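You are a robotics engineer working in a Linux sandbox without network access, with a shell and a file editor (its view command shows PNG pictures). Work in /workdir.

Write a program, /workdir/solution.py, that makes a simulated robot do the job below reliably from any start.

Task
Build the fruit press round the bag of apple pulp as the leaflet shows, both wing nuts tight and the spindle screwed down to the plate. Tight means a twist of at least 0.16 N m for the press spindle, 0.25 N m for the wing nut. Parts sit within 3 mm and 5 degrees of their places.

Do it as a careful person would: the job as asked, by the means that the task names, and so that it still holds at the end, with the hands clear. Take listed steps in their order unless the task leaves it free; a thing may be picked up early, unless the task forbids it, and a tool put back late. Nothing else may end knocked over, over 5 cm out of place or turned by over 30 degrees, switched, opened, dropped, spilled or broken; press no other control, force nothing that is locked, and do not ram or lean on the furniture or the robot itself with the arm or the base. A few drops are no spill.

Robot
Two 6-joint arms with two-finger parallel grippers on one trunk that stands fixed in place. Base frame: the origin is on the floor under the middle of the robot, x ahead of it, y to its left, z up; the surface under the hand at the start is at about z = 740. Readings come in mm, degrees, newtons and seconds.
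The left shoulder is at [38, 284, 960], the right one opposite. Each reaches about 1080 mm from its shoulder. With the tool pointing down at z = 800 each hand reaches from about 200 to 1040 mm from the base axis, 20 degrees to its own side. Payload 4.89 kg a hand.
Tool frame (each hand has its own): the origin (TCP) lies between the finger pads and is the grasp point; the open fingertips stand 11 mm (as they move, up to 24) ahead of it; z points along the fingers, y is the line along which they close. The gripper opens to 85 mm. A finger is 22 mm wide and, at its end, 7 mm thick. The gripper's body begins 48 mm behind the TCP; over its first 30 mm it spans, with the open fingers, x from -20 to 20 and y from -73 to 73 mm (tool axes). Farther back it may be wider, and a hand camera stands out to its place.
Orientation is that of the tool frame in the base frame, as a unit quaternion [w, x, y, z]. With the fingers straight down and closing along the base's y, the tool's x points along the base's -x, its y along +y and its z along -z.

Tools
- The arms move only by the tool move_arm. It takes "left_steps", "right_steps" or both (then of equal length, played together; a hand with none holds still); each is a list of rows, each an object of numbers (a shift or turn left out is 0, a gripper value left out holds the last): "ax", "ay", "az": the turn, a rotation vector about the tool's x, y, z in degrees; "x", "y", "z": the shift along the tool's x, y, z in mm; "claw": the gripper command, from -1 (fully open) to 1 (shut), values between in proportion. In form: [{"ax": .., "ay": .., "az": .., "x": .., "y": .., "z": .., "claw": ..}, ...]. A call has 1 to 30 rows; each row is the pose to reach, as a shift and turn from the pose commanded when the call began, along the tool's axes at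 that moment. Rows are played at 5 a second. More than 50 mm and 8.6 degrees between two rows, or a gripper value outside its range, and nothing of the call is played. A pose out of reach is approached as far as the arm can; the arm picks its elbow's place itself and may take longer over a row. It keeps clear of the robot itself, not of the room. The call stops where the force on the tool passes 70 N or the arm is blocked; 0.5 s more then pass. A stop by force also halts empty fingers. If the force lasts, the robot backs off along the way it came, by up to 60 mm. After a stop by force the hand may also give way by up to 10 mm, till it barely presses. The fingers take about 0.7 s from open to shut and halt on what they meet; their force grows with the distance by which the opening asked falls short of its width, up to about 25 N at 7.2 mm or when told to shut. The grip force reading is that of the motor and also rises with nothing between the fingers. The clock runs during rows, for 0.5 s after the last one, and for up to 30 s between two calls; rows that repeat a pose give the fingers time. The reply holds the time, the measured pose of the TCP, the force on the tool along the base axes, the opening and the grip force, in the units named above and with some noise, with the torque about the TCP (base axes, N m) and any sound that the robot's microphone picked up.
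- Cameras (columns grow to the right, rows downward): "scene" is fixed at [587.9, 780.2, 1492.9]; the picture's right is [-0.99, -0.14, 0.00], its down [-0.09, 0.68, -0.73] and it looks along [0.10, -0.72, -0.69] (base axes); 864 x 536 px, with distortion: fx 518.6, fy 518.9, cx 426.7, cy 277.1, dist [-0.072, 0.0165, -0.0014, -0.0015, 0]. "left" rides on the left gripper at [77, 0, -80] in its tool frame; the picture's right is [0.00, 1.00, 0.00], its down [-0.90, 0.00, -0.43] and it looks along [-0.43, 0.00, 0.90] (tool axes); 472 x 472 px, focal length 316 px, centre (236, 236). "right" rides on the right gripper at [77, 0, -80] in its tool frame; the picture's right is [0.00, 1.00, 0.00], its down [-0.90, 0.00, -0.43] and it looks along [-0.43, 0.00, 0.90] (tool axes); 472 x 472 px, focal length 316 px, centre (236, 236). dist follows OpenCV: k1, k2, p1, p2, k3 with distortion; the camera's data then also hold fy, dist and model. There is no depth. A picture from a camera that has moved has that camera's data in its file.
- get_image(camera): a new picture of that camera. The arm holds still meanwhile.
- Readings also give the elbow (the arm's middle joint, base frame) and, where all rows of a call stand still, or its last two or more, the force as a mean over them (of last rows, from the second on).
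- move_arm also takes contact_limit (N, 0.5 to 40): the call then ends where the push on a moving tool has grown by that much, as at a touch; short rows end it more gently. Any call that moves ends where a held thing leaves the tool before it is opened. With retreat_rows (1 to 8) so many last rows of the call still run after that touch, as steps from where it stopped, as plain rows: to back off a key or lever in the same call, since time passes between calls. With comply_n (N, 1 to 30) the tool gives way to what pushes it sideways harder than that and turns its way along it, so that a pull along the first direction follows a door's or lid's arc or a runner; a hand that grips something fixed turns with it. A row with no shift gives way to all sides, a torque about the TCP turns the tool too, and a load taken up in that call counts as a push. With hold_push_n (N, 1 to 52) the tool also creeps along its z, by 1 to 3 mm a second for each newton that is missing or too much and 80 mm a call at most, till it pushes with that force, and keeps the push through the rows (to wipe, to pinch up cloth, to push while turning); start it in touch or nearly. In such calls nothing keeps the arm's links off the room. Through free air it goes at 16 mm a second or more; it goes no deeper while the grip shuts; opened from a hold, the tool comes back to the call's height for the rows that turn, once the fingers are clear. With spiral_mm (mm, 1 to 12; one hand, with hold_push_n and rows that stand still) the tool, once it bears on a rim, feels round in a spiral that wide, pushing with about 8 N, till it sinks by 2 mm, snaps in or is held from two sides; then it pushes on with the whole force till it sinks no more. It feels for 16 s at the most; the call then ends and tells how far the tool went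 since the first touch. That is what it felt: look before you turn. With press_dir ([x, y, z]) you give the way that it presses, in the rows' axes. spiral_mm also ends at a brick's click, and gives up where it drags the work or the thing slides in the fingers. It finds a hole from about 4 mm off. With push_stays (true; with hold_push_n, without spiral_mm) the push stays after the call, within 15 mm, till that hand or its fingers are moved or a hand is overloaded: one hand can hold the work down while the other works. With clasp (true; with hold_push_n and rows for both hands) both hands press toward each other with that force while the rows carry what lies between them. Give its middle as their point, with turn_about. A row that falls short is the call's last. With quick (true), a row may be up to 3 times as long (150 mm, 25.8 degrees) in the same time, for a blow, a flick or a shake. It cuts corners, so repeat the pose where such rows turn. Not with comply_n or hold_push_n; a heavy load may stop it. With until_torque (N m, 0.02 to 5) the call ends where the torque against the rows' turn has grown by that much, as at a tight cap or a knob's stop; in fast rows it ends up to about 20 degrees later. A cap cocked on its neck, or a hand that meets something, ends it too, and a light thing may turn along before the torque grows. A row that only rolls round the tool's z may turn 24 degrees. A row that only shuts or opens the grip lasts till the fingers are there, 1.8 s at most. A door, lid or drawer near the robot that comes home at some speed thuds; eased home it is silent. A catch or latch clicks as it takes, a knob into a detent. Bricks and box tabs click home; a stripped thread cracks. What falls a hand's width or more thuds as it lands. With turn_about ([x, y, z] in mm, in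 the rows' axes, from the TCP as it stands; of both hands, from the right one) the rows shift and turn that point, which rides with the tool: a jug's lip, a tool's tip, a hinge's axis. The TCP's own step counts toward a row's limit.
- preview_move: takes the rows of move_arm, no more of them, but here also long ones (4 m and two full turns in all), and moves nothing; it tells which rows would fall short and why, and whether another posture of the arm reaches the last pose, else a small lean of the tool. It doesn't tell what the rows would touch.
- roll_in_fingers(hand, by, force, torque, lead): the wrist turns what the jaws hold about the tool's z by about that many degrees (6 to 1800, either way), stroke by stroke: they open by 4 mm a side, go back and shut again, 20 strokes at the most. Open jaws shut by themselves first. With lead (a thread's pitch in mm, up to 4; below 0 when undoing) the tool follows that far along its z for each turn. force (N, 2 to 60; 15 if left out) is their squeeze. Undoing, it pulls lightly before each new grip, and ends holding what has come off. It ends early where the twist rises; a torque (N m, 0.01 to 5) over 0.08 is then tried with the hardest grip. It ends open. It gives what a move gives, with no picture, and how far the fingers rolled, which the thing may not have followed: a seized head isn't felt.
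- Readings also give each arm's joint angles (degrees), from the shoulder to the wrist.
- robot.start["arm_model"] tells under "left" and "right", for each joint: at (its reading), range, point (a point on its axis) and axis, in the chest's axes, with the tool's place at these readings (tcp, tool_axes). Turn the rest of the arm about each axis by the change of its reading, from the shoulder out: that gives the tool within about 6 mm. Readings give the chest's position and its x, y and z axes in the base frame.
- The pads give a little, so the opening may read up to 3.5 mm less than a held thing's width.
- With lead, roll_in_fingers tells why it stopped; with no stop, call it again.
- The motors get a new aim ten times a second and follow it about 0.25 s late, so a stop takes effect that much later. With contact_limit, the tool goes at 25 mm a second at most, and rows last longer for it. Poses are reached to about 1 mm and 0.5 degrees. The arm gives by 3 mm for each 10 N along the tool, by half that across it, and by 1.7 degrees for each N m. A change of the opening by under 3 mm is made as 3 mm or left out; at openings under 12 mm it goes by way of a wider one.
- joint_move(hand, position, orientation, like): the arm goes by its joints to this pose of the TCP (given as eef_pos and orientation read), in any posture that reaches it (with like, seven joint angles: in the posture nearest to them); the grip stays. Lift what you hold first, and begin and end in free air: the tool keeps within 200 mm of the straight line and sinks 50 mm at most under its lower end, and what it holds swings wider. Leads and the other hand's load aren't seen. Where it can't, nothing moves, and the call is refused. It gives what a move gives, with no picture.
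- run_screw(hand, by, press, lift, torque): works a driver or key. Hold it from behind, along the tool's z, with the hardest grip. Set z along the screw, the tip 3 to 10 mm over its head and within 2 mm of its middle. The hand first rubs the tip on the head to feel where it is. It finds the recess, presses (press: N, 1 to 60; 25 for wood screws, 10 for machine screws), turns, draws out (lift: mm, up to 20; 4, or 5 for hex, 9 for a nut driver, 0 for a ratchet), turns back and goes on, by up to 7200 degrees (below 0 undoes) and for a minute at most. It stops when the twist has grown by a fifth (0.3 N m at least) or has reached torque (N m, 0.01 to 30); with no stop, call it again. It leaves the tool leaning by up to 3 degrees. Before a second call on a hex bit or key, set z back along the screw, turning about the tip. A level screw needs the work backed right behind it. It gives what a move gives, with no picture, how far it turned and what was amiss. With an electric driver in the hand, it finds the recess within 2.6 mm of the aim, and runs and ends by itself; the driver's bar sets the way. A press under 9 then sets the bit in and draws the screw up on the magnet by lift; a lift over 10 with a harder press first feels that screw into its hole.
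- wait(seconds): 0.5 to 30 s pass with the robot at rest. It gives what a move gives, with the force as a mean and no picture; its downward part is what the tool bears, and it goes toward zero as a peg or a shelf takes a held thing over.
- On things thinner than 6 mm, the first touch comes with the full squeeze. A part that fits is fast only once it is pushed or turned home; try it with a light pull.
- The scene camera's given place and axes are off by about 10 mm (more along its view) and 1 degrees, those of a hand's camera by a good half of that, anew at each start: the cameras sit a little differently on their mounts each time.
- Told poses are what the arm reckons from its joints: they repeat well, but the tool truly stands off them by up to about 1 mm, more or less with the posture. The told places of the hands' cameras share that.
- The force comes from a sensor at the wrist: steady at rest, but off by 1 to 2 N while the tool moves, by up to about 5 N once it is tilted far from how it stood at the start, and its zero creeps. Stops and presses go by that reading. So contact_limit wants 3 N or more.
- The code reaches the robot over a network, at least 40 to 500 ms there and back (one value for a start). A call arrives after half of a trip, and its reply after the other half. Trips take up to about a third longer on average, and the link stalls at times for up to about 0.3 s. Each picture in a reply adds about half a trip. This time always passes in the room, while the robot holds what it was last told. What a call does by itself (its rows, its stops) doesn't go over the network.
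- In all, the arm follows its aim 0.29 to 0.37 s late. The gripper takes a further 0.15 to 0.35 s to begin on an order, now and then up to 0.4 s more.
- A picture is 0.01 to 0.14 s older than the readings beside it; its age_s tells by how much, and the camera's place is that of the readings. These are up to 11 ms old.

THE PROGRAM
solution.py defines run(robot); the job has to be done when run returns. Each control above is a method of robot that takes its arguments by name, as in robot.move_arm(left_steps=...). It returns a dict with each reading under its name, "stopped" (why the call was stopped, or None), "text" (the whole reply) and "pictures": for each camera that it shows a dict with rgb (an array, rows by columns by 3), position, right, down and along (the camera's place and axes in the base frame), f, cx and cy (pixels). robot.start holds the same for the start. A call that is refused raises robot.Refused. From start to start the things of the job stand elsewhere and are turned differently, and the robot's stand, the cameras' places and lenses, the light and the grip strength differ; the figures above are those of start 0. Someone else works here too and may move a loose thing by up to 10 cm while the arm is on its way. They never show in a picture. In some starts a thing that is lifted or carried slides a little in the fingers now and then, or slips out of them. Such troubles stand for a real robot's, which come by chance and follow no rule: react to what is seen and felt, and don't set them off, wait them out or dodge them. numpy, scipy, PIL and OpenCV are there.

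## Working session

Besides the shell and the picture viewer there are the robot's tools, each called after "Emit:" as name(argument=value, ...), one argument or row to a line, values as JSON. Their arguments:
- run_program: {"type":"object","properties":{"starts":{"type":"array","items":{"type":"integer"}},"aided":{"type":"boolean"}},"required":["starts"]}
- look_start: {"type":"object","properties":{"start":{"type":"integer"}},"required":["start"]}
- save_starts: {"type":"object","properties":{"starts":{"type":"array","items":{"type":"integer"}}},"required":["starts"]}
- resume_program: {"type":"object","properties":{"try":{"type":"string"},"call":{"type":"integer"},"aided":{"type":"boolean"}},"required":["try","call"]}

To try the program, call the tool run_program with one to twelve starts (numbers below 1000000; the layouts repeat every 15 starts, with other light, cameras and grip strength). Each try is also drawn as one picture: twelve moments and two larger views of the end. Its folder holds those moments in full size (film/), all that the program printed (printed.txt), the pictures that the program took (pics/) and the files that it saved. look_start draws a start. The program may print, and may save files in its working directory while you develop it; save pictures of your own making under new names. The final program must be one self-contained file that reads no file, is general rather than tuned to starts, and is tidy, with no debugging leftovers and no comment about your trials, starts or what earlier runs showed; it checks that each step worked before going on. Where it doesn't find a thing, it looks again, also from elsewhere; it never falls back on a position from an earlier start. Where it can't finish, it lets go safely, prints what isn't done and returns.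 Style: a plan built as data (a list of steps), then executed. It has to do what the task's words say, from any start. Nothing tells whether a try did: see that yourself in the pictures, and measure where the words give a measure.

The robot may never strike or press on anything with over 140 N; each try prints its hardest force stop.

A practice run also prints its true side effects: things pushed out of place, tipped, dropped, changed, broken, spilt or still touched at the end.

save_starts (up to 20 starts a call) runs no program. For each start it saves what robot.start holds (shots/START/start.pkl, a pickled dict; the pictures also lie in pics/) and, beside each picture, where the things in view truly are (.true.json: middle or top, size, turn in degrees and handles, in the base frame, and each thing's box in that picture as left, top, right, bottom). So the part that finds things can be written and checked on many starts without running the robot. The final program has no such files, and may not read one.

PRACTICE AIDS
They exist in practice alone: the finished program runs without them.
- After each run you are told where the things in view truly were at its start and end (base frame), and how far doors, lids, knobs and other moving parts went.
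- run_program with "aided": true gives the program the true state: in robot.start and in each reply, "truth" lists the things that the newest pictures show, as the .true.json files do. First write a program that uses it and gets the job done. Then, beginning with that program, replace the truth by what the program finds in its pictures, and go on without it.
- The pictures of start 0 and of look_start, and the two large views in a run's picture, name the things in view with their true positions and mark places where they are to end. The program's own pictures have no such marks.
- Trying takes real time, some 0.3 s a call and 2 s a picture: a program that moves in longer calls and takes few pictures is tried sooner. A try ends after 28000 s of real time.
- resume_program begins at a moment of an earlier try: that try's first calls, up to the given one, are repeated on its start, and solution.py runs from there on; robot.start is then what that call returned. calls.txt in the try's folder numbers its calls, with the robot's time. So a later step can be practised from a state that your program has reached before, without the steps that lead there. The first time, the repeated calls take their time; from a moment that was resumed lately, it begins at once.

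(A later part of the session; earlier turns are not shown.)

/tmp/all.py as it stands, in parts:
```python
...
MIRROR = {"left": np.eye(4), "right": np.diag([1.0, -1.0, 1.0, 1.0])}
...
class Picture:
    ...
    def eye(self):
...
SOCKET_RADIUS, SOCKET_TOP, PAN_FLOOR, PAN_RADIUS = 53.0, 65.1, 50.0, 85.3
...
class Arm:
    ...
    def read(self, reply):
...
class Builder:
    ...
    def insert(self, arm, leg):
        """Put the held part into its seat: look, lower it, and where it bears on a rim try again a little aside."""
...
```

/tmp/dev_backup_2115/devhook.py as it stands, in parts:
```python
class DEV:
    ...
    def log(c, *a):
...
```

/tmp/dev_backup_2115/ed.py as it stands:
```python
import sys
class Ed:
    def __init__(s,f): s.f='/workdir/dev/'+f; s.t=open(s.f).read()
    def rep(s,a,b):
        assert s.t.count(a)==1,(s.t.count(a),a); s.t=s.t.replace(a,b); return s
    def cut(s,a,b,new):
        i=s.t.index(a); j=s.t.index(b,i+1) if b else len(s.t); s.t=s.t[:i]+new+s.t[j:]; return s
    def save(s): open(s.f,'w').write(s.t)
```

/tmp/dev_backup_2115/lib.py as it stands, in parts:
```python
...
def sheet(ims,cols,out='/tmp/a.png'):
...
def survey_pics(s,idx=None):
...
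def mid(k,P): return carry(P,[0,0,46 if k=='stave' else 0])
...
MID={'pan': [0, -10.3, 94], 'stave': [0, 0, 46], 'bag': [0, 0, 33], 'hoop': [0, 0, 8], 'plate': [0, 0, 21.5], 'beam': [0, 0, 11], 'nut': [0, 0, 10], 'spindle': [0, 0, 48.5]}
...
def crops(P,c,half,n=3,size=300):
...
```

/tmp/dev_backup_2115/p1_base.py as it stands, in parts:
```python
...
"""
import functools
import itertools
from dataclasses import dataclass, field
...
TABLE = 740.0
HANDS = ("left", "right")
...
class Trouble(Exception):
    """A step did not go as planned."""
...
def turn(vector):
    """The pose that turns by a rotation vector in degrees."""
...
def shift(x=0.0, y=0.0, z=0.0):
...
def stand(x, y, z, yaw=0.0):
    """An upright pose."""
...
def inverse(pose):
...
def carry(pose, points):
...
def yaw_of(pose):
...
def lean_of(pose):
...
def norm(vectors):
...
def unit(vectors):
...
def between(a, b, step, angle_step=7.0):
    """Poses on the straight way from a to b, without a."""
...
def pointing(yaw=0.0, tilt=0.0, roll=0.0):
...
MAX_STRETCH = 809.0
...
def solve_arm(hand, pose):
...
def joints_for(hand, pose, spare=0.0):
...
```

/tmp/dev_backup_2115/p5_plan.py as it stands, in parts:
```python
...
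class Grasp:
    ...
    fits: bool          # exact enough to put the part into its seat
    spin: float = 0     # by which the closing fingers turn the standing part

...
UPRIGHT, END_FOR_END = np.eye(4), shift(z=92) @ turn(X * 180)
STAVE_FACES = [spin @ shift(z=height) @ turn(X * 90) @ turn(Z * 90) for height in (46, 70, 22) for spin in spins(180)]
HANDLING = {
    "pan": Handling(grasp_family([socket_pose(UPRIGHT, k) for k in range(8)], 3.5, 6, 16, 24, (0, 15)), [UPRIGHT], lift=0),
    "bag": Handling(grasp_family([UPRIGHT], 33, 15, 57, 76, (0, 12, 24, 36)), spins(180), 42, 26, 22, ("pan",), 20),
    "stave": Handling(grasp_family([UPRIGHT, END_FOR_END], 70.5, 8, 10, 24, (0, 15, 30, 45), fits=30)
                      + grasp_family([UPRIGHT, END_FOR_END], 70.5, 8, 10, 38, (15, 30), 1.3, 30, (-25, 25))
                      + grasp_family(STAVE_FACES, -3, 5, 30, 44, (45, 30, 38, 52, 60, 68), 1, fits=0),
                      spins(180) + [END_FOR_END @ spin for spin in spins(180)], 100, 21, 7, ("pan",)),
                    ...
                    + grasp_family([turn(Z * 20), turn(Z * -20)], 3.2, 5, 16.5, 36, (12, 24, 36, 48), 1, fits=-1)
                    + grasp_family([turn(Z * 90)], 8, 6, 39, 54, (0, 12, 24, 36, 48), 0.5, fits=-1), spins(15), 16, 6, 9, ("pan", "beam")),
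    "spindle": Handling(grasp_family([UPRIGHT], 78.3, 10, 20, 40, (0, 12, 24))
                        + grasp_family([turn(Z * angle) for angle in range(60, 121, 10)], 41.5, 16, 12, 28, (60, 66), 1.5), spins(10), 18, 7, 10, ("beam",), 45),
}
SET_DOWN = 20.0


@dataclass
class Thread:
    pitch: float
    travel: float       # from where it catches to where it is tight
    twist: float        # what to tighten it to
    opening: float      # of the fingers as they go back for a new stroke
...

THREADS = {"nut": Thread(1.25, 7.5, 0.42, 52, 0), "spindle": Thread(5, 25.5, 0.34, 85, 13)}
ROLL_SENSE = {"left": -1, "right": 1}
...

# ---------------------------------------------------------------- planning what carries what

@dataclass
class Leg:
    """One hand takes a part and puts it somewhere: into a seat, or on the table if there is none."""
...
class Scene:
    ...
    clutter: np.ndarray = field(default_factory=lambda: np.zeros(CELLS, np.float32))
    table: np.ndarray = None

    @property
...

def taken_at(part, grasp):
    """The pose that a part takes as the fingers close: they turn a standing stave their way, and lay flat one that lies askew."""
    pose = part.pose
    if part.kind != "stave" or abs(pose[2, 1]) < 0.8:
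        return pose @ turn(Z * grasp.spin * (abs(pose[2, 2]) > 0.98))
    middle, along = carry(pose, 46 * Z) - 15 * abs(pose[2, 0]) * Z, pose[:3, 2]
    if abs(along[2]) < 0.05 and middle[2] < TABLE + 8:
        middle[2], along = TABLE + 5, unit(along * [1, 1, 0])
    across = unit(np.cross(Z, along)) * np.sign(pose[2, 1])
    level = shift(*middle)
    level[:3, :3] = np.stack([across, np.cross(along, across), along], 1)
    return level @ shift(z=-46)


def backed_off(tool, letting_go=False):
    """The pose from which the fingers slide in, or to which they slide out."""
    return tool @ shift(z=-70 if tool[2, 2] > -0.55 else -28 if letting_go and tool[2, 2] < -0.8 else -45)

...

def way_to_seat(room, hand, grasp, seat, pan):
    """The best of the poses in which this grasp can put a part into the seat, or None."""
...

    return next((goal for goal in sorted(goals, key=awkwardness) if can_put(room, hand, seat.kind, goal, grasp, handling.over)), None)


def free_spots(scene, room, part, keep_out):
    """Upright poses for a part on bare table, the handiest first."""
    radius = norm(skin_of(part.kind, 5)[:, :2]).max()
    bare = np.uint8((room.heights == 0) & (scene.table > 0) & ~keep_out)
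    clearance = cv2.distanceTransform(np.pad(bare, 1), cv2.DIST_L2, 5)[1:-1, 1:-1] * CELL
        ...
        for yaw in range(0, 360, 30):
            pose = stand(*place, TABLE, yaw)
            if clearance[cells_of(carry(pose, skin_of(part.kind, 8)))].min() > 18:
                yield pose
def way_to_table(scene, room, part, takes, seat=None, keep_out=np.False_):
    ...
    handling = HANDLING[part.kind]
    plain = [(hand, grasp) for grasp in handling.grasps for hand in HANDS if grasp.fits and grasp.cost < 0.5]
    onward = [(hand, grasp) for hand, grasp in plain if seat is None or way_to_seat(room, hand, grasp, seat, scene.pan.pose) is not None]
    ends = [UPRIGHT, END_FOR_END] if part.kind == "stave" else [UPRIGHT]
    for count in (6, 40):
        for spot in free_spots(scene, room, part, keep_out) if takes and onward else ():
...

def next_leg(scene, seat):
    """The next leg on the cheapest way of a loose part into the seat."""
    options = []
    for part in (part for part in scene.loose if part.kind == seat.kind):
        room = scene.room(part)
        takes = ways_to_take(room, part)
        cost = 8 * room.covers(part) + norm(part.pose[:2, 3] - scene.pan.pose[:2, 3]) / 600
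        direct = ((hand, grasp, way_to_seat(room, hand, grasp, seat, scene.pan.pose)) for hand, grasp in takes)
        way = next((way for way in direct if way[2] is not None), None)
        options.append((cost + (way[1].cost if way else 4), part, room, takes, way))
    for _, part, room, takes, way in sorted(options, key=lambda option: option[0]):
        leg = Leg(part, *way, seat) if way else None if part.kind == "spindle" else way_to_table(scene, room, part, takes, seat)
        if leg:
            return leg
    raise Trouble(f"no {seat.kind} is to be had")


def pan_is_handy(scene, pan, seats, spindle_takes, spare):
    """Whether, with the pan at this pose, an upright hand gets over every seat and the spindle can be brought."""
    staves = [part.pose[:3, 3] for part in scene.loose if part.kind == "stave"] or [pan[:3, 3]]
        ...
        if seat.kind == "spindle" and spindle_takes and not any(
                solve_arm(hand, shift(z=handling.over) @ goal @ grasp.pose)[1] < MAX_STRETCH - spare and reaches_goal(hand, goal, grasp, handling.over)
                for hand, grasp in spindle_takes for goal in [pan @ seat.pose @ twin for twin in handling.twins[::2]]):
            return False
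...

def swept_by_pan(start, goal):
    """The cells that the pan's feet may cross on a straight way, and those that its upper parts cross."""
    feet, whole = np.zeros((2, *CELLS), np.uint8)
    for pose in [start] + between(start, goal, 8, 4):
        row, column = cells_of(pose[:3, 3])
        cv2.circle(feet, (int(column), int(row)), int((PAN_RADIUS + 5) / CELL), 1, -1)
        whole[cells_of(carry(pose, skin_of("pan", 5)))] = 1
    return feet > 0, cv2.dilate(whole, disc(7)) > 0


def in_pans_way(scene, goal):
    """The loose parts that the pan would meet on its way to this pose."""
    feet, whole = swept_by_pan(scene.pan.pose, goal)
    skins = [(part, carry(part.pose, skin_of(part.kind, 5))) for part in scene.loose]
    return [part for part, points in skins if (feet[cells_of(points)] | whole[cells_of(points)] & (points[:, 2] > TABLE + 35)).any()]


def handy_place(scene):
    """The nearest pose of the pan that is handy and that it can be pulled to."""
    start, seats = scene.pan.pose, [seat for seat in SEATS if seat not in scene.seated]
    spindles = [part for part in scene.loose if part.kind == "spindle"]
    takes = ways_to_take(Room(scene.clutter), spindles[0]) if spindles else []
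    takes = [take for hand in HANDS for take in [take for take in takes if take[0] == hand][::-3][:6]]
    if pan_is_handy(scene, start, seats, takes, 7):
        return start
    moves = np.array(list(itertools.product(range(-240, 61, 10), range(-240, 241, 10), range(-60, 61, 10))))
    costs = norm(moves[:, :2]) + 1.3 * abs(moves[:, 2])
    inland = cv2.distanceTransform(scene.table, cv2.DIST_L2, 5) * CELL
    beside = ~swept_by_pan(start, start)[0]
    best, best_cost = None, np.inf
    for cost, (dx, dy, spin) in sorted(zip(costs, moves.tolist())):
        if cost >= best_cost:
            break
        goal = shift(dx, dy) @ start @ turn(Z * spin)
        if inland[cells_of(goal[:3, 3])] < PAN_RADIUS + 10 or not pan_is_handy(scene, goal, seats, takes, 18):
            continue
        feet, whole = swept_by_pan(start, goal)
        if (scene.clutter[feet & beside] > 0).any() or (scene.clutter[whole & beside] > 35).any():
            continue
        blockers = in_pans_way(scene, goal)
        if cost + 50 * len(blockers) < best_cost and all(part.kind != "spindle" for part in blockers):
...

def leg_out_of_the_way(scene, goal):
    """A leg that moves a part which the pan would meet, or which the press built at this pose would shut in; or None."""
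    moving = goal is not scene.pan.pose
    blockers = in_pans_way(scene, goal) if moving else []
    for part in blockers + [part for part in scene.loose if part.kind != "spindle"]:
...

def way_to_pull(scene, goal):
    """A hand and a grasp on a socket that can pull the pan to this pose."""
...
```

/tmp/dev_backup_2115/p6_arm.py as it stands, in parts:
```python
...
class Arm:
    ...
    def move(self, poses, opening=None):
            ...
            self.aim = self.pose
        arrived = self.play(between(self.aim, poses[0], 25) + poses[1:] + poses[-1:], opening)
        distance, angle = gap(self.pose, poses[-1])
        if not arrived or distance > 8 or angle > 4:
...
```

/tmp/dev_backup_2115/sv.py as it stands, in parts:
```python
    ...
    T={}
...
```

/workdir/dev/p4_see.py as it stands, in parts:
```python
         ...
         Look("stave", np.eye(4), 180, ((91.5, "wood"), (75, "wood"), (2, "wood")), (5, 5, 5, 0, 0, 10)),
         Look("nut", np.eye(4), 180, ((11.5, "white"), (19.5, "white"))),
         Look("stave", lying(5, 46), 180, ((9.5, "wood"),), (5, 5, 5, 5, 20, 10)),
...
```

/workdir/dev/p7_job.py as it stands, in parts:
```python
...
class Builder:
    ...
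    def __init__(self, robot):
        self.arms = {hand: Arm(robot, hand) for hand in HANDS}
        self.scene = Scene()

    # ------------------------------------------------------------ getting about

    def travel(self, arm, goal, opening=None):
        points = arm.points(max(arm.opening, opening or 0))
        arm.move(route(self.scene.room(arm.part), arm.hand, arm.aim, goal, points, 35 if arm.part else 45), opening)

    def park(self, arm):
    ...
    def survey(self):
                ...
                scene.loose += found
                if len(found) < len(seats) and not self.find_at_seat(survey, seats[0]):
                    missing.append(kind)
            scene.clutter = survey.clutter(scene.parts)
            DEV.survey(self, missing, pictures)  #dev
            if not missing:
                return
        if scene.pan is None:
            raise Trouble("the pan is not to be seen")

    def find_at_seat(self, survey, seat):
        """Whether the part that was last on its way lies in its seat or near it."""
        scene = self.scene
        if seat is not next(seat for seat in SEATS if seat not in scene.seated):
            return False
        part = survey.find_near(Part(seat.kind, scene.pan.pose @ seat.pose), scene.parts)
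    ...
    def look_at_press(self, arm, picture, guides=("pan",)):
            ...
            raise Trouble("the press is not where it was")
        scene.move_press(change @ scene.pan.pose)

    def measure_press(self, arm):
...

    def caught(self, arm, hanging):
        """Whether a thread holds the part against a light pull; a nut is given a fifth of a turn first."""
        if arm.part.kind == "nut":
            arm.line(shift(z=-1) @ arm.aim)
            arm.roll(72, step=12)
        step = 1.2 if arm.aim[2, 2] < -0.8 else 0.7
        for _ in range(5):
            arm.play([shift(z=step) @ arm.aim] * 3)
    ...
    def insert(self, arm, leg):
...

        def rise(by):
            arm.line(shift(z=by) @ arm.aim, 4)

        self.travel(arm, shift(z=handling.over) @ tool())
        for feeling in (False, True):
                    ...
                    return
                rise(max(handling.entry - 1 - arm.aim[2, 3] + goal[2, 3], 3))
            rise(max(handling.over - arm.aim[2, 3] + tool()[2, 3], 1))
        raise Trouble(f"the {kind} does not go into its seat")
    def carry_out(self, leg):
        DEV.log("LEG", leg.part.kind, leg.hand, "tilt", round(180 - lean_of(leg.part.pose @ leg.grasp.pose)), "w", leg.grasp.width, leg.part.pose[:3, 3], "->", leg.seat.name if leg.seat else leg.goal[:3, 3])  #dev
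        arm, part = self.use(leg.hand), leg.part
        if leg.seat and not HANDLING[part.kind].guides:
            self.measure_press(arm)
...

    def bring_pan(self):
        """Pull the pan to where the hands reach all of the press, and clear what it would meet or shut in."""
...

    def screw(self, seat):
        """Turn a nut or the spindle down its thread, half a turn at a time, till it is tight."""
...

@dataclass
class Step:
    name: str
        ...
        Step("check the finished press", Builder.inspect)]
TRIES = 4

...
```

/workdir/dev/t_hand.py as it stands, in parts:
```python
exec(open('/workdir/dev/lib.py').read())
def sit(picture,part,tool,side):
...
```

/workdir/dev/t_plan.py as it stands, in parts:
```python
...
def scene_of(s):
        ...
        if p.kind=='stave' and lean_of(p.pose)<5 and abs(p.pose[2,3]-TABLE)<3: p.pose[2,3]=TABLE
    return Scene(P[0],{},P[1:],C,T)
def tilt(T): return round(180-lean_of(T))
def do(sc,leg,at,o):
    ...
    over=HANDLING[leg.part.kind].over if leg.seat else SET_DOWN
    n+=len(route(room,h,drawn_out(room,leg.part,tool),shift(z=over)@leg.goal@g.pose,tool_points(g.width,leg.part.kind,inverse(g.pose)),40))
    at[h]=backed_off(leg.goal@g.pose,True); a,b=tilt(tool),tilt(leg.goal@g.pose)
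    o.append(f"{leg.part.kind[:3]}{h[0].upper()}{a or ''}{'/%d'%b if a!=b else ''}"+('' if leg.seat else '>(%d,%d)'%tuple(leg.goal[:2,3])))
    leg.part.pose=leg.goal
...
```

View /tmp/a.png

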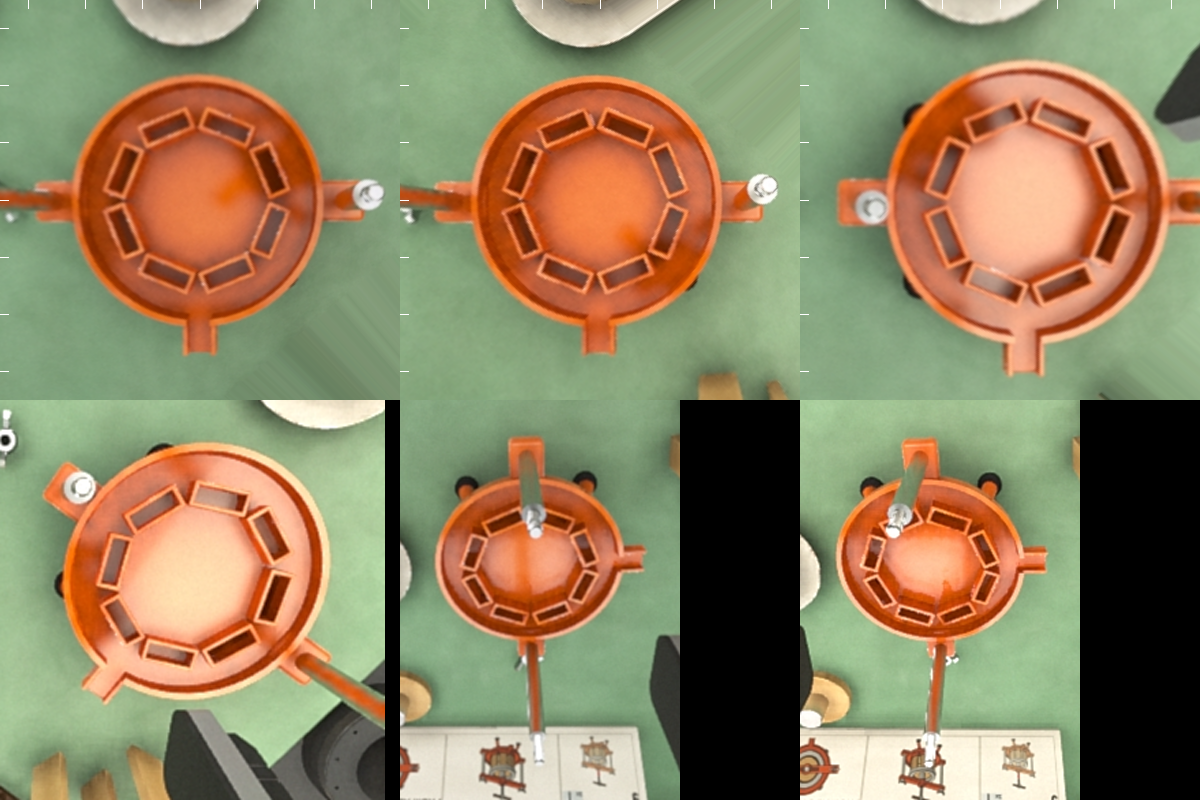

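```bash
cd /workdir/dev; cat > /tmp/e6.py <<'E'
from ed import Ed
e=Ed('p1_base.py').rep("import functools\n","import collections\nimport functools\n").save()
e=Ed('p5_plan.py')
e.rep("    spin: float = 0     # by which the closing fingers turn the standing part","    spin: float = 0     # by which the closing fingers turn the part on the table")
e.rep('''@dataclass
class Handling:''','''def lying_bases(height, tilt=90.0):
    """Bases on a part's axis whose z points up when the part lies on its front or its back."""
    return [spin @ shift(z=height) @ turn(X * -tilt) @ turn(Z * 90) for spin in spins(180)]


@dataclass
class Handling:''')
e.rep('''STAVE_FACES = [spin @ shift(z=height) @ turn(X * 90) @ turn(Z * 90) for height in (46, 70, 22) for spin in spins(180)]
''','')
e.rep('''    "bag": Handling(grasp_family([UPRIGHT], 33, 15, 57, 76, (0, 12, 24, 36)), spins(180), 42, 26, 22, ("pan",), 20),''',
'''    "bag": Handling(grasp_family([UPRIGHT], 33, 15, 57, 76, (0, 12, 24, 36))
                    + grasp_family([turn(Z * 90)], 33, 15, 74, 85, (0, 12, 24, 36), 3, fits=-1)
                    + grasp_family(lying_bases(33), -12, 15, 74, 85, (45, 35, 55), 3, fits=-1), spins(180), 42, 26, 22, ("pan",), 20),''')
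e.rep('''+ grasp_family(STAVE_FACES, -3, 5, 30, 44, (45, 30, 38, 52, 60, 68), 1, fits=0),''',
'''+ grasp_family(lying_bases(46) + lying_bases(70) + lying_bases(22), -3, 5, 30, 44, (45, 30, 38, 52, 60, 68), 1, fits=0)
                      + grasp_family(lying_bases(46), -3, 5, 30, 76, (45, 60), 4, 0, (-40, 40)),''')
e.rep('''0.5, fits=-1), spins(15), 16, 6, 9, ("pan", "beam")),''','''0.5, fits=-1)
                    + grasp_family(lying_bases(16, 98), -4.5, 5, 39, 54, (44, 38, 50), 3, fits=-1)
                    + grasp_family(lying_bases(16, 98), -3, 5, 39, 48, (44, 38, 50), 4, fits=-1), spins(15), 16, 6, 9, ("pan", "beam")),''')
e.rep('''(60, 66), 1.5), spins(10), 18, 7, 10, ("beam",), 45),
}
SET_DOWN = 20.0
''','''(60, 66), 1.5)
                        + grasp_family(lying_bases(57, 87), -6.3, 6, 12, 28, (27, 20, 36), 3)
                        + grasp_family([base @ turn(Z * 90) @ shift(side * 27) for base in lying_bases(88, 87) for side in (-1, 1)],
                                       -7, 6, 12.6, 26, (0, 20, 40), 4, fits=-1), spins(10), 18, 7, 10, ("beam",), 45),
}
PRESS_GRASPS = (grasp_family([turn(Z * angle) @ shift(0, 83, 58) @ turn(X * -28) for angle in (*range(-40, 41, 10), 140, 160, 200, 220)], -7, 5, 9, 18, (0,))
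                + [Grasp(spin @ shift(104, 0, 45) @ pointing(180, 45) @ shift(z=-14), 26, 44, 0, False) for spin in spins(180)])
SET_DOWN = 20.0
''')
e.rep('''    travel: float       # from where it catches to where it is tight
''','''    catch: float        # the turn that lets it catch
    travel: float       # from there to where it is tight
''')
e.rep('Thread(1.25, 7.5, 0.42, 52, 0), "spindle": Thread(5, 25.5, 0.34, 85, 13)','Thread(1.25, 72, 7.5, 0.42, 52, 0), "spindle": Thread(5, 16, 25.5, 0.34, 85, 13)')
e.rep('''

# ---------------------------------------------------------------- planning what carries what
''','''

def low_route(room, hand, start, goal, points):
    """A free way that keeps a held part just over what lies under it, so that it has not far to fall; or None."""
    way = [start] + sweep(hand, start, goal, 22)
    lowest = np.array([pose[2, 3] + (room.ample[cells_of(at)] - at[:, 2]).max() for pose in way for at in [carry(pose, points)]])
    rows = np.arange(len(way))
    for extra in (6, 40):
        needs = lowest + extra
        needs[[0, -1]] = np.maximum(needs[[0, -1]], [start[2, 3], goal[2, 3]])
        poses = [shift(z=height - pose[2, 3]) @ pose for pose, height in zip(way, (needs - 20 * abs(rows[:, None] - rows)).max(1))]
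        if all(joints_for(hand, pose, spare=2) is not None and room.admits(hand, pose, points, True) for pose in poses):
            return between(start, poses[0], 24) + poses + between(poses[-1], goal, 24)
    return None


# ---------------------------------------------------------------- planning what carries what
''')
e.rep('''    table: np.ndarray = None
''','''    fixtures: np.ndarray = None
    table: np.ndarray = None
    tried: dict = field(default_factory=collections.Counter)
''')
e.cut('''def taken_at(part, grasp):''','''def backed_off''','''def taken_at(part, grasp):
    """The pose that a part takes as the fingers close: they level one that lies askew, and turn a stave their way."""
    pose = part.pose
    if abs(pose[2, 1]) > 0.8:
        askew, pose = abs(pose[2, 0]), pose @ turn(Z * np.degrees(np.arctan(-pose[2, 0] / pose[2, 1])))
        if part.kind == "stave":
            pitch = np.degrees(np.arctan(pose[2, 2] / pose[2, 1]))
            pose = shift(z=-15 * askew) @ pose @ shift(z=46) @ turn(X * pitch * (abs(pitch) < 3)) @ shift(z=-46)
        clearance = carry(pose, skin_of(part.kind, 5))[:, 2].min() - TABLE
        pose = shift(z=-clearance * (clearance < 3)) @ pose
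    if grasp.spin and abs(pose[2, :3]).max() > 0.98:
        pivot = shift(*carry(pose @ grasp.pose, 17 * Z))
        pose = pivot @ turn(Z * grasp.spin) @ inverse(pivot) @ pose
    return pose


''')
e.rep('''def way_to_seat(room, hand, grasp, seat, pan):''','''def seatings(kind, goal):
    """The poses through which a part goes in its seat while it is held."""
    return [goal, goal @ turn(Z * -THREADS[kind].catch)] if kind in THREADS else [goal]


def way_to_seat(room, hand, grasp, seat, pan):''')
e.rep('''    return next((goal for goal in sorted(goals, key=awkwardness) if can_put(room, hand, seat.kind, goal, grasp, handling.over)), None)''',
'''    return next((goal for goal in sorted(goals, key=awkwardness)
                 if all(can_put(room, hand, seat.kind, pose, grasp, handling.over) for pose in seatings(seat.kind, goal))), None)''')
e.rep('''    """Upright poses for a part on bare table, the handiest first."""
    radius = norm(skin_of(part.kind, 5)[:, :2]).max()
''','''    """Poses for a part on bare table, upright if it can stand, the handiest first."""
    rest = lying(8, 48.5, 87) if part.kind == "spindle" else UPRIGHT
    radius = norm(carry(rest, skin_of(part.kind, 5))[:, :2]).max()
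''')
e.rep("pose = stand(*place, TABLE, yaw)\n","pose = stand(*place, TABLE, yaw) @ rest\n")
e.rep('''    plain = [(hand, grasp) for grasp in handling.grasps for hand in HANDS if grasp.fits and grasp.cost < 0.5]
''','''    plain = [(hand, grasp) for grasp in handling.grasps for hand in HANDS if grasp.fits and grasp.cost == (3 if part.kind == "spindle" else 0)]
''')
e.rep('''    ends = [UPRIGHT, END_FOR_END] if part.kind == "stave" else [UPRIGHT]
''','''    ends = [UPRIGHT, {"stave": END_FOR_END, "spindle": turn(Z * 180)}[part.kind]] if part.kind in ("stave", "spindle") else [UPRIGHT]
''')
e.cut('''def next_leg(scene, seat):''','''def pan_is_handy''','''def next_leg(scene, seat):
    """The next leg on the cheapest way of a loose part into the seat, or None; grasps that were tried in vain cost more."""
    options = []
    for part in (part for part in scene.loose if part.kind == seat.kind):
        room = scene.room(part)
        takes = sorted(ways_to_take(room, part), key=lambda take: take[1].cost + scene.tried[take])
        cost = 8 * room.covers(part) + norm(part.pose[:2, 3] - scene.pan.pose[:2, 3]) / 600
        direct = ((hand, grasp, way_to_seat(room, hand, grasp, seat, scene.pan.pose)) for hand, grasp in takes)
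        way = next((way for way in direct if way[2] is not None), None)
        options.append((cost + (way[1].cost if way else 4), part, room, takes, way))
    for _, part, room, takes, way in sorted(options, key=lambda option: option[0]):
        if way:
            return Leg(part, *way, seat)
        if (part.kind != "spindle" or lean_of(part.pose) > 20) and (leg := way_to_table(scene, room, part, takes, seat)):
            return leg
    return None


''')
e.rep('''                solve_arm(hand, shift(z=handling.over) @ goal @ grasp.pose)[1] < MAX_STRETCH - spare and reaches_goal(hand, goal, grasp, handling.over)
''','''                all(solve_arm(hand, shift(z=handling.over) @ pose @ grasp.pose)[1] < MAX_STRETCH - spare and reaches_goal(hand, pose, grasp, handling.over)
                    for pose in seatings(seat.kind, goal))
''')
e.cut('''def swept_by_pan(start, goal):''','''def leg_out_of_the_way''','''def swept_by_pan(start, goal):
    """The cells that the pan's feet may cross on a straight way, and those that its upper parts cross."""
    feet, whole = np.zeros((2, *CELLS), np.uint8)
    for pose in [start] + between(start, goal, 8, 4):
        row, column = cells_of(pose[:3, 3])
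        cv2.circle(feet, (int(column), int(row)), int((PAN_RADIUS + 5) / CELL), 1, -1)
        whole[cells_of(carry(pose, skin_of("pan", 5)))] = 1
    return feet > 0, cv2.dilate(whole, disc(7)) > 0


def newly_swept(start, goal):
    """The same, less what lies under the pan to begin with."""
    beside = ~swept_by_pan(start, start)[0]
    return [cells & beside for cells in swept_by_pan(start, goal)]


def in_pans_way(scene, feet, whole):
    """The loose parts that the pan would meet in these cells."""
    skins = [(part, carry(part.pose, skin_of(part.kind, 5))) for part in scene.loose]
    return [part for part, points in skins if (feet[cells_of(points)] | whole[cells_of(points)] & (points[:, 2] > TABLE + 35)).any()]


def handy_place(scene, shunned=None):
    """The nearest pose of the pan that is handy, that it can be pulled to, and that is well away from a shunned point."""
    start, seats = scene.pan.pose, [seat for seat in SEATS if seat not in scene.seated]
    spindles = [part for part in scene.loose if part.kind == "spindle"]
    takes = [take for take in ways_to_take(Room(scene.clutter), spindles[0]) if take[1].fits] if spindles else []
    takes = [take for hand in HANDS for take in [take for take in takes if take[0] == hand][::-3][:6]]
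    if shunned is None and pan_is_handy(scene, start, seats, takes, 7):
        return start
    moves = np.array(list(itertools.product(range(-240, 161, 10), range(-240, 241, 10), [0] if scene.seated else range(-60, 61, 10))))
    costs = norm(moves[:, :2]) + 1.3 * abs(moves[:, 2])
    if shunned is not None:
        distances = norm(start[:2, 3] + moves[:, :2] - shunned[:2])
        costs = np.where(distances > norm(start[:2, 3] - shunned[:2]) + 45, costs + 3 * np.maximum(165 - distances, 0), np.inf)
    inland = cv2.distanceTransform(scene.table, cv2.DIST_L2, 5) * CELL
    best, best_cost = None, np.inf
    for cost, (dx, dy, spin) in sorted(zip(costs, moves.tolist())):
        if cost >= best_cost:
            break
        goal = shift(dx, dy) @ start @ turn(Z * spin)
        if inland[cells_of(goal[:3, 3])] < PAN_RADIUS + 10 or not pan_is_handy(scene, goal, seats, takes, 18):
            continue
        feet, whole = newly_swept(start, goal)
        if (scene.clutter[feet] > 0).any() or (scene.clutter[whole] > 35).any():
            continue
        blockers = in_pans_way(scene, feet, whole)
        if (cost + 50 * len(blockers) < best_cost and all(part.kind != "spindle" for part in blockers)
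                and (not scene.seated or way_to_pull(scene, goal, blockers))):
            best, best_cost = goal, cost + 50 * len(blockers)
    if best is None:
        raise Trouble("there is no place within reach for the pan")
    return best


''')
e.rep("blockers = in_pans_way(scene, goal) if moving else []","blockers = in_pans_way(scene, *newly_swept(scene.pan.pose, goal)) if moving else []")
e.cut('''def way_to_pull(scene, goal):''',None,'''def way_to_pull(scene, goal, without=()):
    """A hand and a grasp that can pull the pan to this pose, or None: on a socket while it is empty, else on its rim or a lug."""
    start, others = scene.pan.pose, scene.room(*scene.press, *without)
    room = others if scene.seated else scene.room()
    ahead = unit(goal[:3, 3] - start[:3, 3]) @ start[:3, :3]
    if scene.seated:
        leads = [(unit(grasp.pose[:3, 3] * [1, 1, 0]) @ ahead, grasp) for grasp in PRESS_GRASPS]
        costs = [(-abs(lead + 0.02), grasp) for lead, grasp in leads if abs(lead) > 0.93]
    else:
        costs = [(grasp.cost - grasp.pose[:3, 3] @ ahead / 50, grasp) for grasp in HANDLING["pan"].grasps]
    for (_, grasp), hand in itertools.product(sorted(costs, key=lambda entry: entry[0]), HANDS):
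        tool, tools = start @ grasp.pose, [pose @ grasp.pose for pose in between(start, goal, 12, 6)]
        if (at_ease(hand, tool, backed_off(tool), *tools, backed_off(tools[-1], True)) and can_come_and_go(room, hand, tool, backed_off(tool), grasp)
                and all(others.admits(hand, pose, tool_points(grasp.opening)) for pose in tools)):
            return hand, grasp
    return None
''')
e.save()

e=Ed('p6_arm.py')
e.rep("        arrived = self.play(between(self.aim, poses[0], 25) + poses[1:] + poses[-1:], opening)\n",
"""        rows = between(self.aim, poses[0], 25) + [row for a, b in zip(poses, poses[1:] + poses[-1:]) for row in between(a, b, 48, 8.4)]
        arrived = self.play(rows, opening)
""").save()

e=Ed('p7_job.py')
e.rep('''        self.scene = Scene()
''','''        self.scene = Scene()
        self.just_looked = False
''')
e.rep('''        points = arm.points(max(arm.opening, opening or 0))
        arm.move(route(self.scene.room(arm.part), arm.hand, arm.aim, goal, points, 35 if arm.part else 45), opening)
''','''        way = self.scene.room(arm.part), arm.hand, arm.aim, goal, arm.points(max(arm.opening, opening or 0))
        arm.move((low_route(*way) or route(*way, 35)) if arm.part else route(*way, 45), opening)
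''')
e.rep('''                if len(found) < len(seats) and not self.find_at_seat(survey, seats[0]):
                    missing.append(kind)
            scene.clutter = survey.clutter(scene.parts)
            DEV.survey(self, missing, pictures)  #dev
            if not missing:
                return
        if scene.pan is None:
            raise Trouble("the pan is not to be seen")
''','''                if len(found) < len(seats) and not self.find_at_seat(survey, seats[0]):
                    missing.append(kind)
            if number == 2 and scene.fixtures is not None:
                scene.loose += filter(None, (survey.search(kind, scene.parts, scene.fixtures) for kind in missing))
            scene.clutter = survey.clutter(scene.parts)
            DEV.survey(self, missing, pictures)  #dev
            if not missing:
                break
        if scene.pan is None:
            raise Trouble("the pan is not to be seen")
        if scene.fixtures is None:
            scene.fixtures = scene.clutter
        self.just_looked = True
''')
e.rep('''        scene.move_press(change @ scene.pan.pose)
''','''        found = change @ scene.pan.pose
        scene.move_press(stand(*found[:2, 3], TABLE, yaw_of(found)))
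''')
e.cut('''    def caught(self, arm, hanging):''','''        step = 1.2 if''','''    def caught(self, arm, hanging):
        """Give the part a little turn under a light push; tells whether its thread then holds it against a light pull."""
        upright = arm.aim[2, 2] < -0.8
        arm.line(shift(z=-1.0 if upright else -0.6) @ arm.aim)
        axis = shift(*arm.part.pose[:3, 3])
        arm.play([axis @ turn(Z * -angle) @ inverse(axis) @ arm.aim for angle in np.arange(4, THREADS[arm.part.kind].catch + 1, 4)])
''')
e.rep("        step = 1.2 if arm.aim[2, 2] < -0.8 else 0.7\n","        step = 1.2 if upright else 0.7\n")
e.rep('''        def rise(by):
            arm.line(shift(z=by) @ arm.aim, 4)
''','''        def rise(by):
            """Tells whether the part came along, which a caught thread does not."""
            return arm.line(shift(z=by) @ arm.aim, 4, **{"contact_limit": 7} if kind in THREADS else {}) or kind not in THREADS
''')
e.rep('''                rise(max(handling.entry - 1 - arm.aim[2, 3] + goal[2, 3], 3))
''','''                if not rise(max(handling.entry - 1 - arm.aim[2, 3] + goal[2, 3], 3)):
                    return
''')
e.rep('''        arm, part = self.use(leg.hand), leg.part
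''','''        arm, part, self.just_looked = self.use(leg.hand), leg.part, False
''')
e.cut('''    def bring_pan(self):''','''    def screw(self, seat):''','''    def pull_pan(self, goal):
        """Clear away what the pan would meet on its way to this pose or shut in there, and pull it there."""
        scene = self.scene
        for _ in range(len(scene.loose)):
            leg = leg_out_of_the_way(scene, goal)
            if leg is None:
                break
            self.carry_out(leg)
        if goal is scene.pan.pose:
            return
        way = way_to_pull(scene, goal)
        if way is None:
            raise Trouble("no hand can take hold of the pan")
        arm, grasp = self.use(way[0]), way[1]
        DEV.log("PULL", arm.hand, scene.pan.pose[:3, 3], yaw_of(scene.pan.pose), "->", goal[:3, 3], yaw_of(goal), "w", grasp.width)  #dev
        if scene.seated:
            self.measure_press(arm)
        self.travel(arm, backed_off(scene.pan.pose @ grasp.pose), grasp.opening)
        if not scene.seated:
            self.look_at_press(arm, arm.picture())
        self.close_on(arm, scene.pan.pose @ grasp.pose, grasp)
        held = inverse(arm.pose) @ scene.pan.pose
        arm.play([pose @ grasp.pose for pose in between(scene.pan.pose, goal, 4, 1.5)] + [goal @ grasp.pose])
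        moved = arm.pose @ held
        DEV.log("   pulled", arm.force, arm.twist, arm.opening)  #dev
        scene.move_press(stand(*moved[:2, 3], TABLE, yaw_of(moved)))
        self.let_go(arm, grasp.opening)
        if not scene.seated:
            self.look_at_press(arm, arm.picture())

    def bring_pan(self):
        """Pull the pan to where the hands reach all of the press."""
        for _ in range(4):
            goal = handy_place(self.scene)
            there = goal is self.scene.pan.pose
            self.pull_pan(goal)
            if there:
                return
        raise Trouble("the pan does not come within reach")

    def uncover(self, kind):
        """Pull the press away from a part that it shuts in, or else from the place where it may hide one."""
        scene = self.scene
        places = [middle_of(part)[:3, 3] for part in scene.loose if part.kind == kind]
        shunned = next((place for place in places if norm((place - scene.pan.pose[:3, 3])[:2]) < 210), scene.pan.pose[:3, 3])
        self.pull_pan(handy_place(scene, shunned))

    def fit(self, seat):
        """Bring a part into this seat, by way of the table where it has to be taken anew."""
        scene = self.scene
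        for _ in range(4):
            if seat in scene.seated:
                return scene.tried.clear()
            leg = next_leg(scene, seat)
            if leg is None:
                if self.just_looked:
                    self.uncover(seat.kind)
                raise Trouble(f"no {seat.kind} is to be had")
            scene.tried[leg.hand, leg.grasp] += 1
            self.carry_out(leg)
        raise Trouble(f"the {seat.kind} does not get to its seat")

''')
e.rep("TRIES = 4","TRIES = 7")
e.save()
e=Ed('t_plan.py')
e.rep("return Scene(P[0],{},P[1:],C,T)","return Scene(P[0],{},P[1:],C,C,T)")
e.rep("    n+=len(route(room,h,drawn_out(room,leg.part,tool),shift(z=over)@leg.goal@g.pose,tool_points(g.width,leg.part.kind,inverse(g.pose)),40))\n",
"    w=(room,h,drawn_out(room,leg.part,tool),shift(z=over)@leg.goal@g.pose,tool_points(g.width,leg.part.kind,inverse(g.pose))); low=low_route(*w); n+=len(low or route(*w,40))\n")
e.rep("""o.append(f"{leg.part.kind[:3]}{h[0].upper()}""","""o.append(f"{'' if low else '^'}{leg.part.kind[:3]}{h[0].upper()}""")
e.save()
E
python /tmp/e6.py && ls /tmp/found*.pkl | wc -l; (OMP_NUM_THREADS=1 python t_find.py 0 1 2 3 4 5 6 7 > /tmp/f1.txt 2>&1 & OMP_NUM_THREADS=1 python t_find.py 8 9 10 11 12 13 14 > /tmp/f2.txt 2>&1; wait); cat /tmp/f1.txt /tmp/f2.txt | cut -c1-250
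```

```text
15
0 31s
1 30s lying up=[-0.  1. -0.]
2 30s bag[-1.48  1.26  3.06]-3.8 lying up=[-0.03  1.   -0.  ] lying up=[0.35 0.94 0.  ] stave[-0.6  -1.17 -0.26]4.5 stave[-1.1  -0.77 -0.46]-4.3
3 30s bag[0.16 0.9  1.94]5.3
4 29s MISSING stave lying up=[-0.01  1.   -0.  ]
5 31s
6 30s
7 30s
8 31s
9 29s lying up=[-0.02  1.    0.01] lying up=[ 0.  1. -0.]
10 32s lying up=[0.02 1.   0.  ]
11 30s bag[0.79 2.03 1.49]1.5
12 30s hoop[-0.52  2.6   0.  ]0.0 plate[-1.25  2.55  0.  ]0.0 beam[-1.15  2.92  0.  ]-0.5 spindle[-0.99  2.66  0.  ]-0.0 nut[1.45 2.66 0.  ]-0.2 nut[-1.79  2.25  0.  ]-1.7
13 30s
14 31s bag[0.14 0.21 1.31]-3.8
```

```bash
cd /workdir/dev; cat > /tmp/v7.py <<'E'
import sys; sys.path.insert(0,'/workdir/dev')
exec(open('/workdir/dev/lib.py').read()); cv2.setNumThreads(1)
s=int(sys.argv[1])
P,TT=survey_pics(s); S=Survey(P); known=[]
for kind in ('pan','hoop','plate','bag','beam','spindle'): known+=S.find(kind,1,known)
T=[(mid(k,T),round(yaw_of(T)),round(lean_of(T))) for k,T in TT if k=='stave']
for t in T: print(t)
for look in LOOKS:
    if look.kind!='stave': continue
    for score,frame in S.guesses(look,19):
        part=Part('stave',frame@look.rest); sh=S.fitted(part,frame,look.freedom,known); m=carry(part.pose,MID['stave'])
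        if sh>0.38 or score>0.4: print('   ',round(lean_of(look.rest)),f'score {score:.2f} share {sh:.2f}',m,f'tilt {lean_of(part.pose):.0f} yaw {yaw_of(part.pose):.0f} xz {part.pose[2,0]:.2f} err {min(norm(m-t[0]) for t in T):.1f}')
E
OMP_NUM_THREADS=1 python /tmp/v7.py 4
```

```text
(array([783., 533., 786.]), 151, 0)
(array([931., 249., 786.]), -97, 0)
(array([707., 449., 786.]), -141, 0)
(array([764., -49., 786.]), -2, 0)
(array([647., 451., 786.]), 70, 0)
(array([653., 244., 745.]), -59, 90)
(array([763., 322., 794.]), 89, 0)
(array([645., 148., 786.]), -127, 0)
    0 score 0.59 share 0.79 [764.32 -48.63 786.13] tilt 0 yaw -2 xz 0.00 err 0.5
    0 score 0.58 share 0.71 [645.05 147.96 786.19] tilt 0 yaw 54 xz 0.00 err 0.2
    0 score 0.56 share 0.78 [932.68 248.1  785.26] tilt 0 yaw 83 xz 0.00 err 2.0
    0 score 0.54 share 0.74 [647.68 451.04 785.98] tilt 0 yaw 71 xz 0.00 err 0.7
    0 score 0.51 share 0.71 [784.13 533.17 785.36] tilt 0 yaw 151 xz 0.00 err 1.3
    0 score 0.43 share 0.79 [708.49 448.92 785.46] tilt 0 yaw 40 xz 0.00 err 1.6
    90 score 0.78 share 0.69 [653.22 243.83 744.19] tilt 90 yaw 120 xz -0.01 err 0.9
    90 score 0.42 share 0.22 [ 955.18 -235.01  747.99] tilt 102 yaw 43 xz 0.24 err 269.4
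    90 score 0.42 share 0.24 [ 962.53 -206.56  744.66] tilt 102 yaw 117 xz -0.05 err 256.8
    90 score 0.31 share 0.44 [ 828.91 -165.93  753.07] tilt 88 yaw 98 xz -0.03 err 137.7
```

```bash
cd /workdir/dev; sed -i 's/if sh>0.38 or score>0.4:/if norm(m[:2]-[763,322])<40:/' /tmp/v7.py; cat >> /tmp/v7.py <<'E'
sheet(crops(P,[763,322,800],60,6,300),3)
E
OMP_NUM_THREADS=1 python /tmp/v7.py 4 | tail -n +9
```

```text
    0 score 0.25 share 0.29 [754.24 328.82 787.51] tilt 0 yaw 26 xz 0.00 err 12.9
```

View /tmp/a.png

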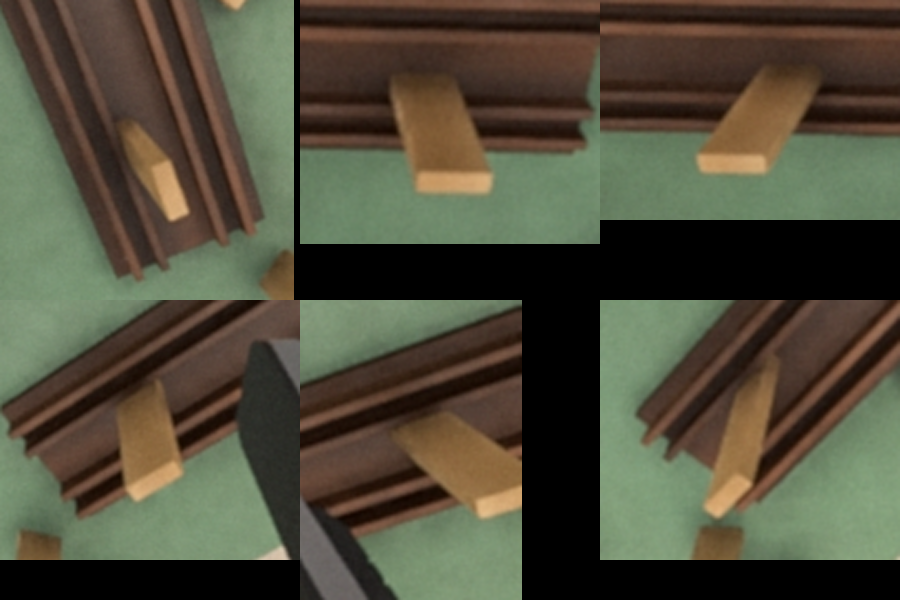

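```bash
cd /workdir/dev; cat > /tmp/e7.py <<'E'
from ed import Ed
Ed('p4_see.py').rep('''         Look("nut", np.eye(4), 180,''','''         Look("stave", shift(z=8), 180, ((99.5, "wood"), (85, "wood"), (30, "wood")), (5, 5, 5, 0, 0, 10)),
         Look("nut", np.eye(4), 180,''').save()
E
python /tmp/e7.py; cat >> /tmp/v7.py <<'E'
i,j=cells_of(np.array([763,322.]))
ims=[cv2.resize(cv2.cvtColor(np.uint8(S.cut(h,'wood')[i-50:i+50,j-50:j+50]*255),cv2.COLOR_GRAY2BGR),None,fx=2,fy=2) for h in (2,12,30,75,91.5,99.5)]
sheet(ims,6)
E
OMP_NUM_THREADS=1 python /tmp/v7.py 4 | tail -n +9
```

```text
    0 score 0.25 share 0.29 [754.24 328.82 787.51] tilt 0 yaw 26 xz 0.00 err 12.9
    0 score 0.50 share 0.70 [764.17 322.16 793.29] tilt 0 yaw 89 xz 0.00 err 1.4
```

View /tmp/a.png

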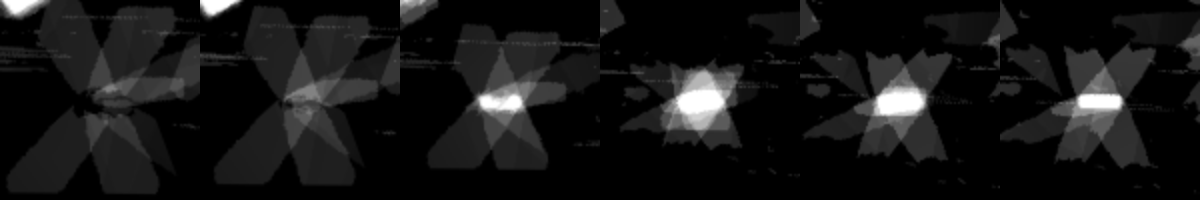

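```bash
cd /workdir/dev; export OMP_NUM_THREADS=1; (python t_find.py 0 1 2 3 4 5 6 7 > /tmp/f1.txt 2>&1 & python t_find.py 8 9 10 11 12 13 14 > /tmp/f2.txt 2>&1; wait); cat /tmp/f1.txt /tmp/f2.txt | sed 's/lying up=\[[^]]*\]//g' | cut -c1-150 | grep -v 's *$';  (python t_plan.py 0 1 2 3 4 5 6 7 > /tmp/f1.txt 2>&1 & python t_plan.py 8 9 10 11 12 13 14 > /tmp/f2.txt 2>&1; wait); cat /tmp/f1.txt /tmp/f2.txt | cut -c1-330
```

```text
2 23s bag[-1.48  1.26  3.06]-3.8   stave[-0.6  -1.17 -0.26]4.5 stave[-1.1  -0.8  -0.42]-4.3
3 23s bag[0.16 0.9  1.94]5.3
11 23s bag[0.79 2.03 1.49]1.5
12 25s hoop[-0.52  2.6   0.  ]0.0 plate[-1.25  2.55  0.  ]0.0 beam[-1.15  2.92  0.  ]-0.5 spindle[-0.99  2.66  0.  ]-0.0 nut[1.45 2.66 0.  ]-0.2 nut[-
14 26s bag[0.14 0.21 1.31]-3.8
0 14s PULLl15 [-70. -20.] 0 [5s] bagR12 s s s s s s s s hooL plaR24 beaR nutR nutL24>(855,70) nutL spiR V0 V0
1 10s PULLl0 [-90. -10.] 0 [2s] ^bagL12 s s s s s staL15 staL30 staL38/52>(855,205) s hooL plaR12 beaL nutR nutR>(885,-95) ^nutR spiR60 V0 V0
2 9s PULLl0 [-100.   20.] 0 [3s] ^bagR12 s s s s s staL15 staL30/60>(855,310) s staL52/38>(855,310) s hooL ^plaR12 beaR24 nutL nutL ^spiR60 V0 V20
3 10s PULLl0 [-20.   0.] 0 [2s] bagL12 s s s s s s s staL15 hooL plaR24 beaR12 nutL nutR spiR60 V0 V10
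4 12s nutR>(690,-110) PULLl0 [-90.  50.] 0 [4s] ^bagR12 s s s s s s s staL45>(900,250) s hooL plaR12 beaR24 nutL nutL spiR24 V0 V10
5 10s staL45>(690,-95) PULLl0 [-50.  20.] 0 [3s] ^bagR12 s s s s s s s s ^hooL plaR12 beaR nutR>(690,-95) nutL nutL12>(690,-95) nutL spiR60 V0 V10
6 9s [2s] bagR12 s s s s s s staR15 staL30 hooL plaL24 beaR nutR nutR24>(840,-140) nutR spiR V0 V0
7 22s staL>(675,-5) staR>(810,-80) PULLl0 [-100.   50.] -10 [15s] ^bagR12 s s s s s s staL15 staL15>(690,-5) s hooL plaR24 ^beaL24 nutL nutR12>(720,-35) nutL spiR24 V0 V10
8 17s staR>(720,-215) PULLl0 [-100.   10.] -10 [9s] bagR12 staR s staR s s s s ^staR15 hooL plaR beaR nutR nutR24>(810,-170) nutR spiR V0 V0
9 13s staL45>(675,130) PULLl0 [-80.  20.] 0 [6s] bagL12 s s s s s staL15 s staL45>(690,130) s hooL plaL12 beaL12 nutL nutR>(690,130) nutL spiR60 V0 V30
10 5s staL>(810,10) PULLl0 [-90.  30.] 0 [5s] FAIL AttributeError("'NoneType' object has no attribute 'part'")Traceback (most recent call last):
  File "/workdir/dev/t_plan.py", line 34, in <module>
    do(sc,next_leg(sc,seat),at,o)
    ~~^^^^^^^^^^^^^^^^^^^^^^^^^^^
  File "/workdir/dev/t_plan.py", line 11, in do
    room=sc.room(leg.part); g=leg.grasp; tool=taken_at(leg.part,g)@g.pose; h=leg.hand
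                 ^^^^^^^^
AttributeError: 'NoneType' object has no attribute 'part'

11 10s [2s] ^bagR12 s s s s s s s s ^hooL24 plaR24 beaL nutR nutR12>(690,-20) nutL spiR60 V0 V10
12 12s PULLl0 [-110.    0.] 40 [3s] bagL12 s s s s s ^s s s hooL plaR12 beaL nutL nutR24>(705,-50) nutL spiR24 V0 V10
13 19s staL>(690,-140) ^staR>(900,-155) PULLl0 [-60.  70.] 0 [11s] ^bagR12 s s s s ^staR s staL15 staL15 hooL plaR beaR nutR>(690,-125) nutL nutR spiR12 V0 V10
14 12s PULLl0 [-80.  40.] 0 [3s] bagL12 s s s s s s s s hooL plaR36 beaL nutR>(705,40) nutL nutR>(705,40) nutL ^spiR24 V0 V20
```

```bash
cd /workdir/dev; export OMP_NUM_THREADS=1; cat > /tmp/v8.py <<'E'
import sys; sys.path.insert(0,'/workdir/dev')
sys.argv=sys.argv[:1]; exec(open('/workdir/dev/t_plan.py').read())
sc=scene_of(10); o=[]; at={h:MIRROR[h]@shift(520,560,1080)@pointing(0)@MIRROR[h] for h in HANDS}
goal=handy_place(sc)
for _ in range(8):
    leg=leg_out_of_the_way(sc,goal)
    if not leg: break
    do(sc,leg,at,o)
sc.move_press(goal)
for seat in SEATS:
    for _ in range(4):
        if seat in sc.seated: break
        leg=next_leg(sc,seat)
        if not leg:
            print(o,seat.name,sc.pan.pose[:3,3],yaw_of(sc.pan.pose))
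            for p in sc.loose:
                if p.kind==seat.kind:
                    room=sc.room(p); print(p.pose, len(ways_to_take(room,p)), len(ways_to_take(Room(sc.clutter),p)), carry(taken_at(p,HANDLING[p.kind].grasps[0]),[0,0,46]))
            sys.exit()
        do(sc,leg,at,o)
E
python /tmp/v8.py
```

```text
['staL>(810,10)'] the bag in the pan [817.35 190.23 740.  ] 109.16909300731399
[[  0.99  -0.13   0.   908.59]
 [  0.13   0.99   0.   -71.77]
 [  0.     0.     1.   746.04]
 [  0.     0.     0.     1.  ]] 13 15 [908.59 -71.77 792.04]
```

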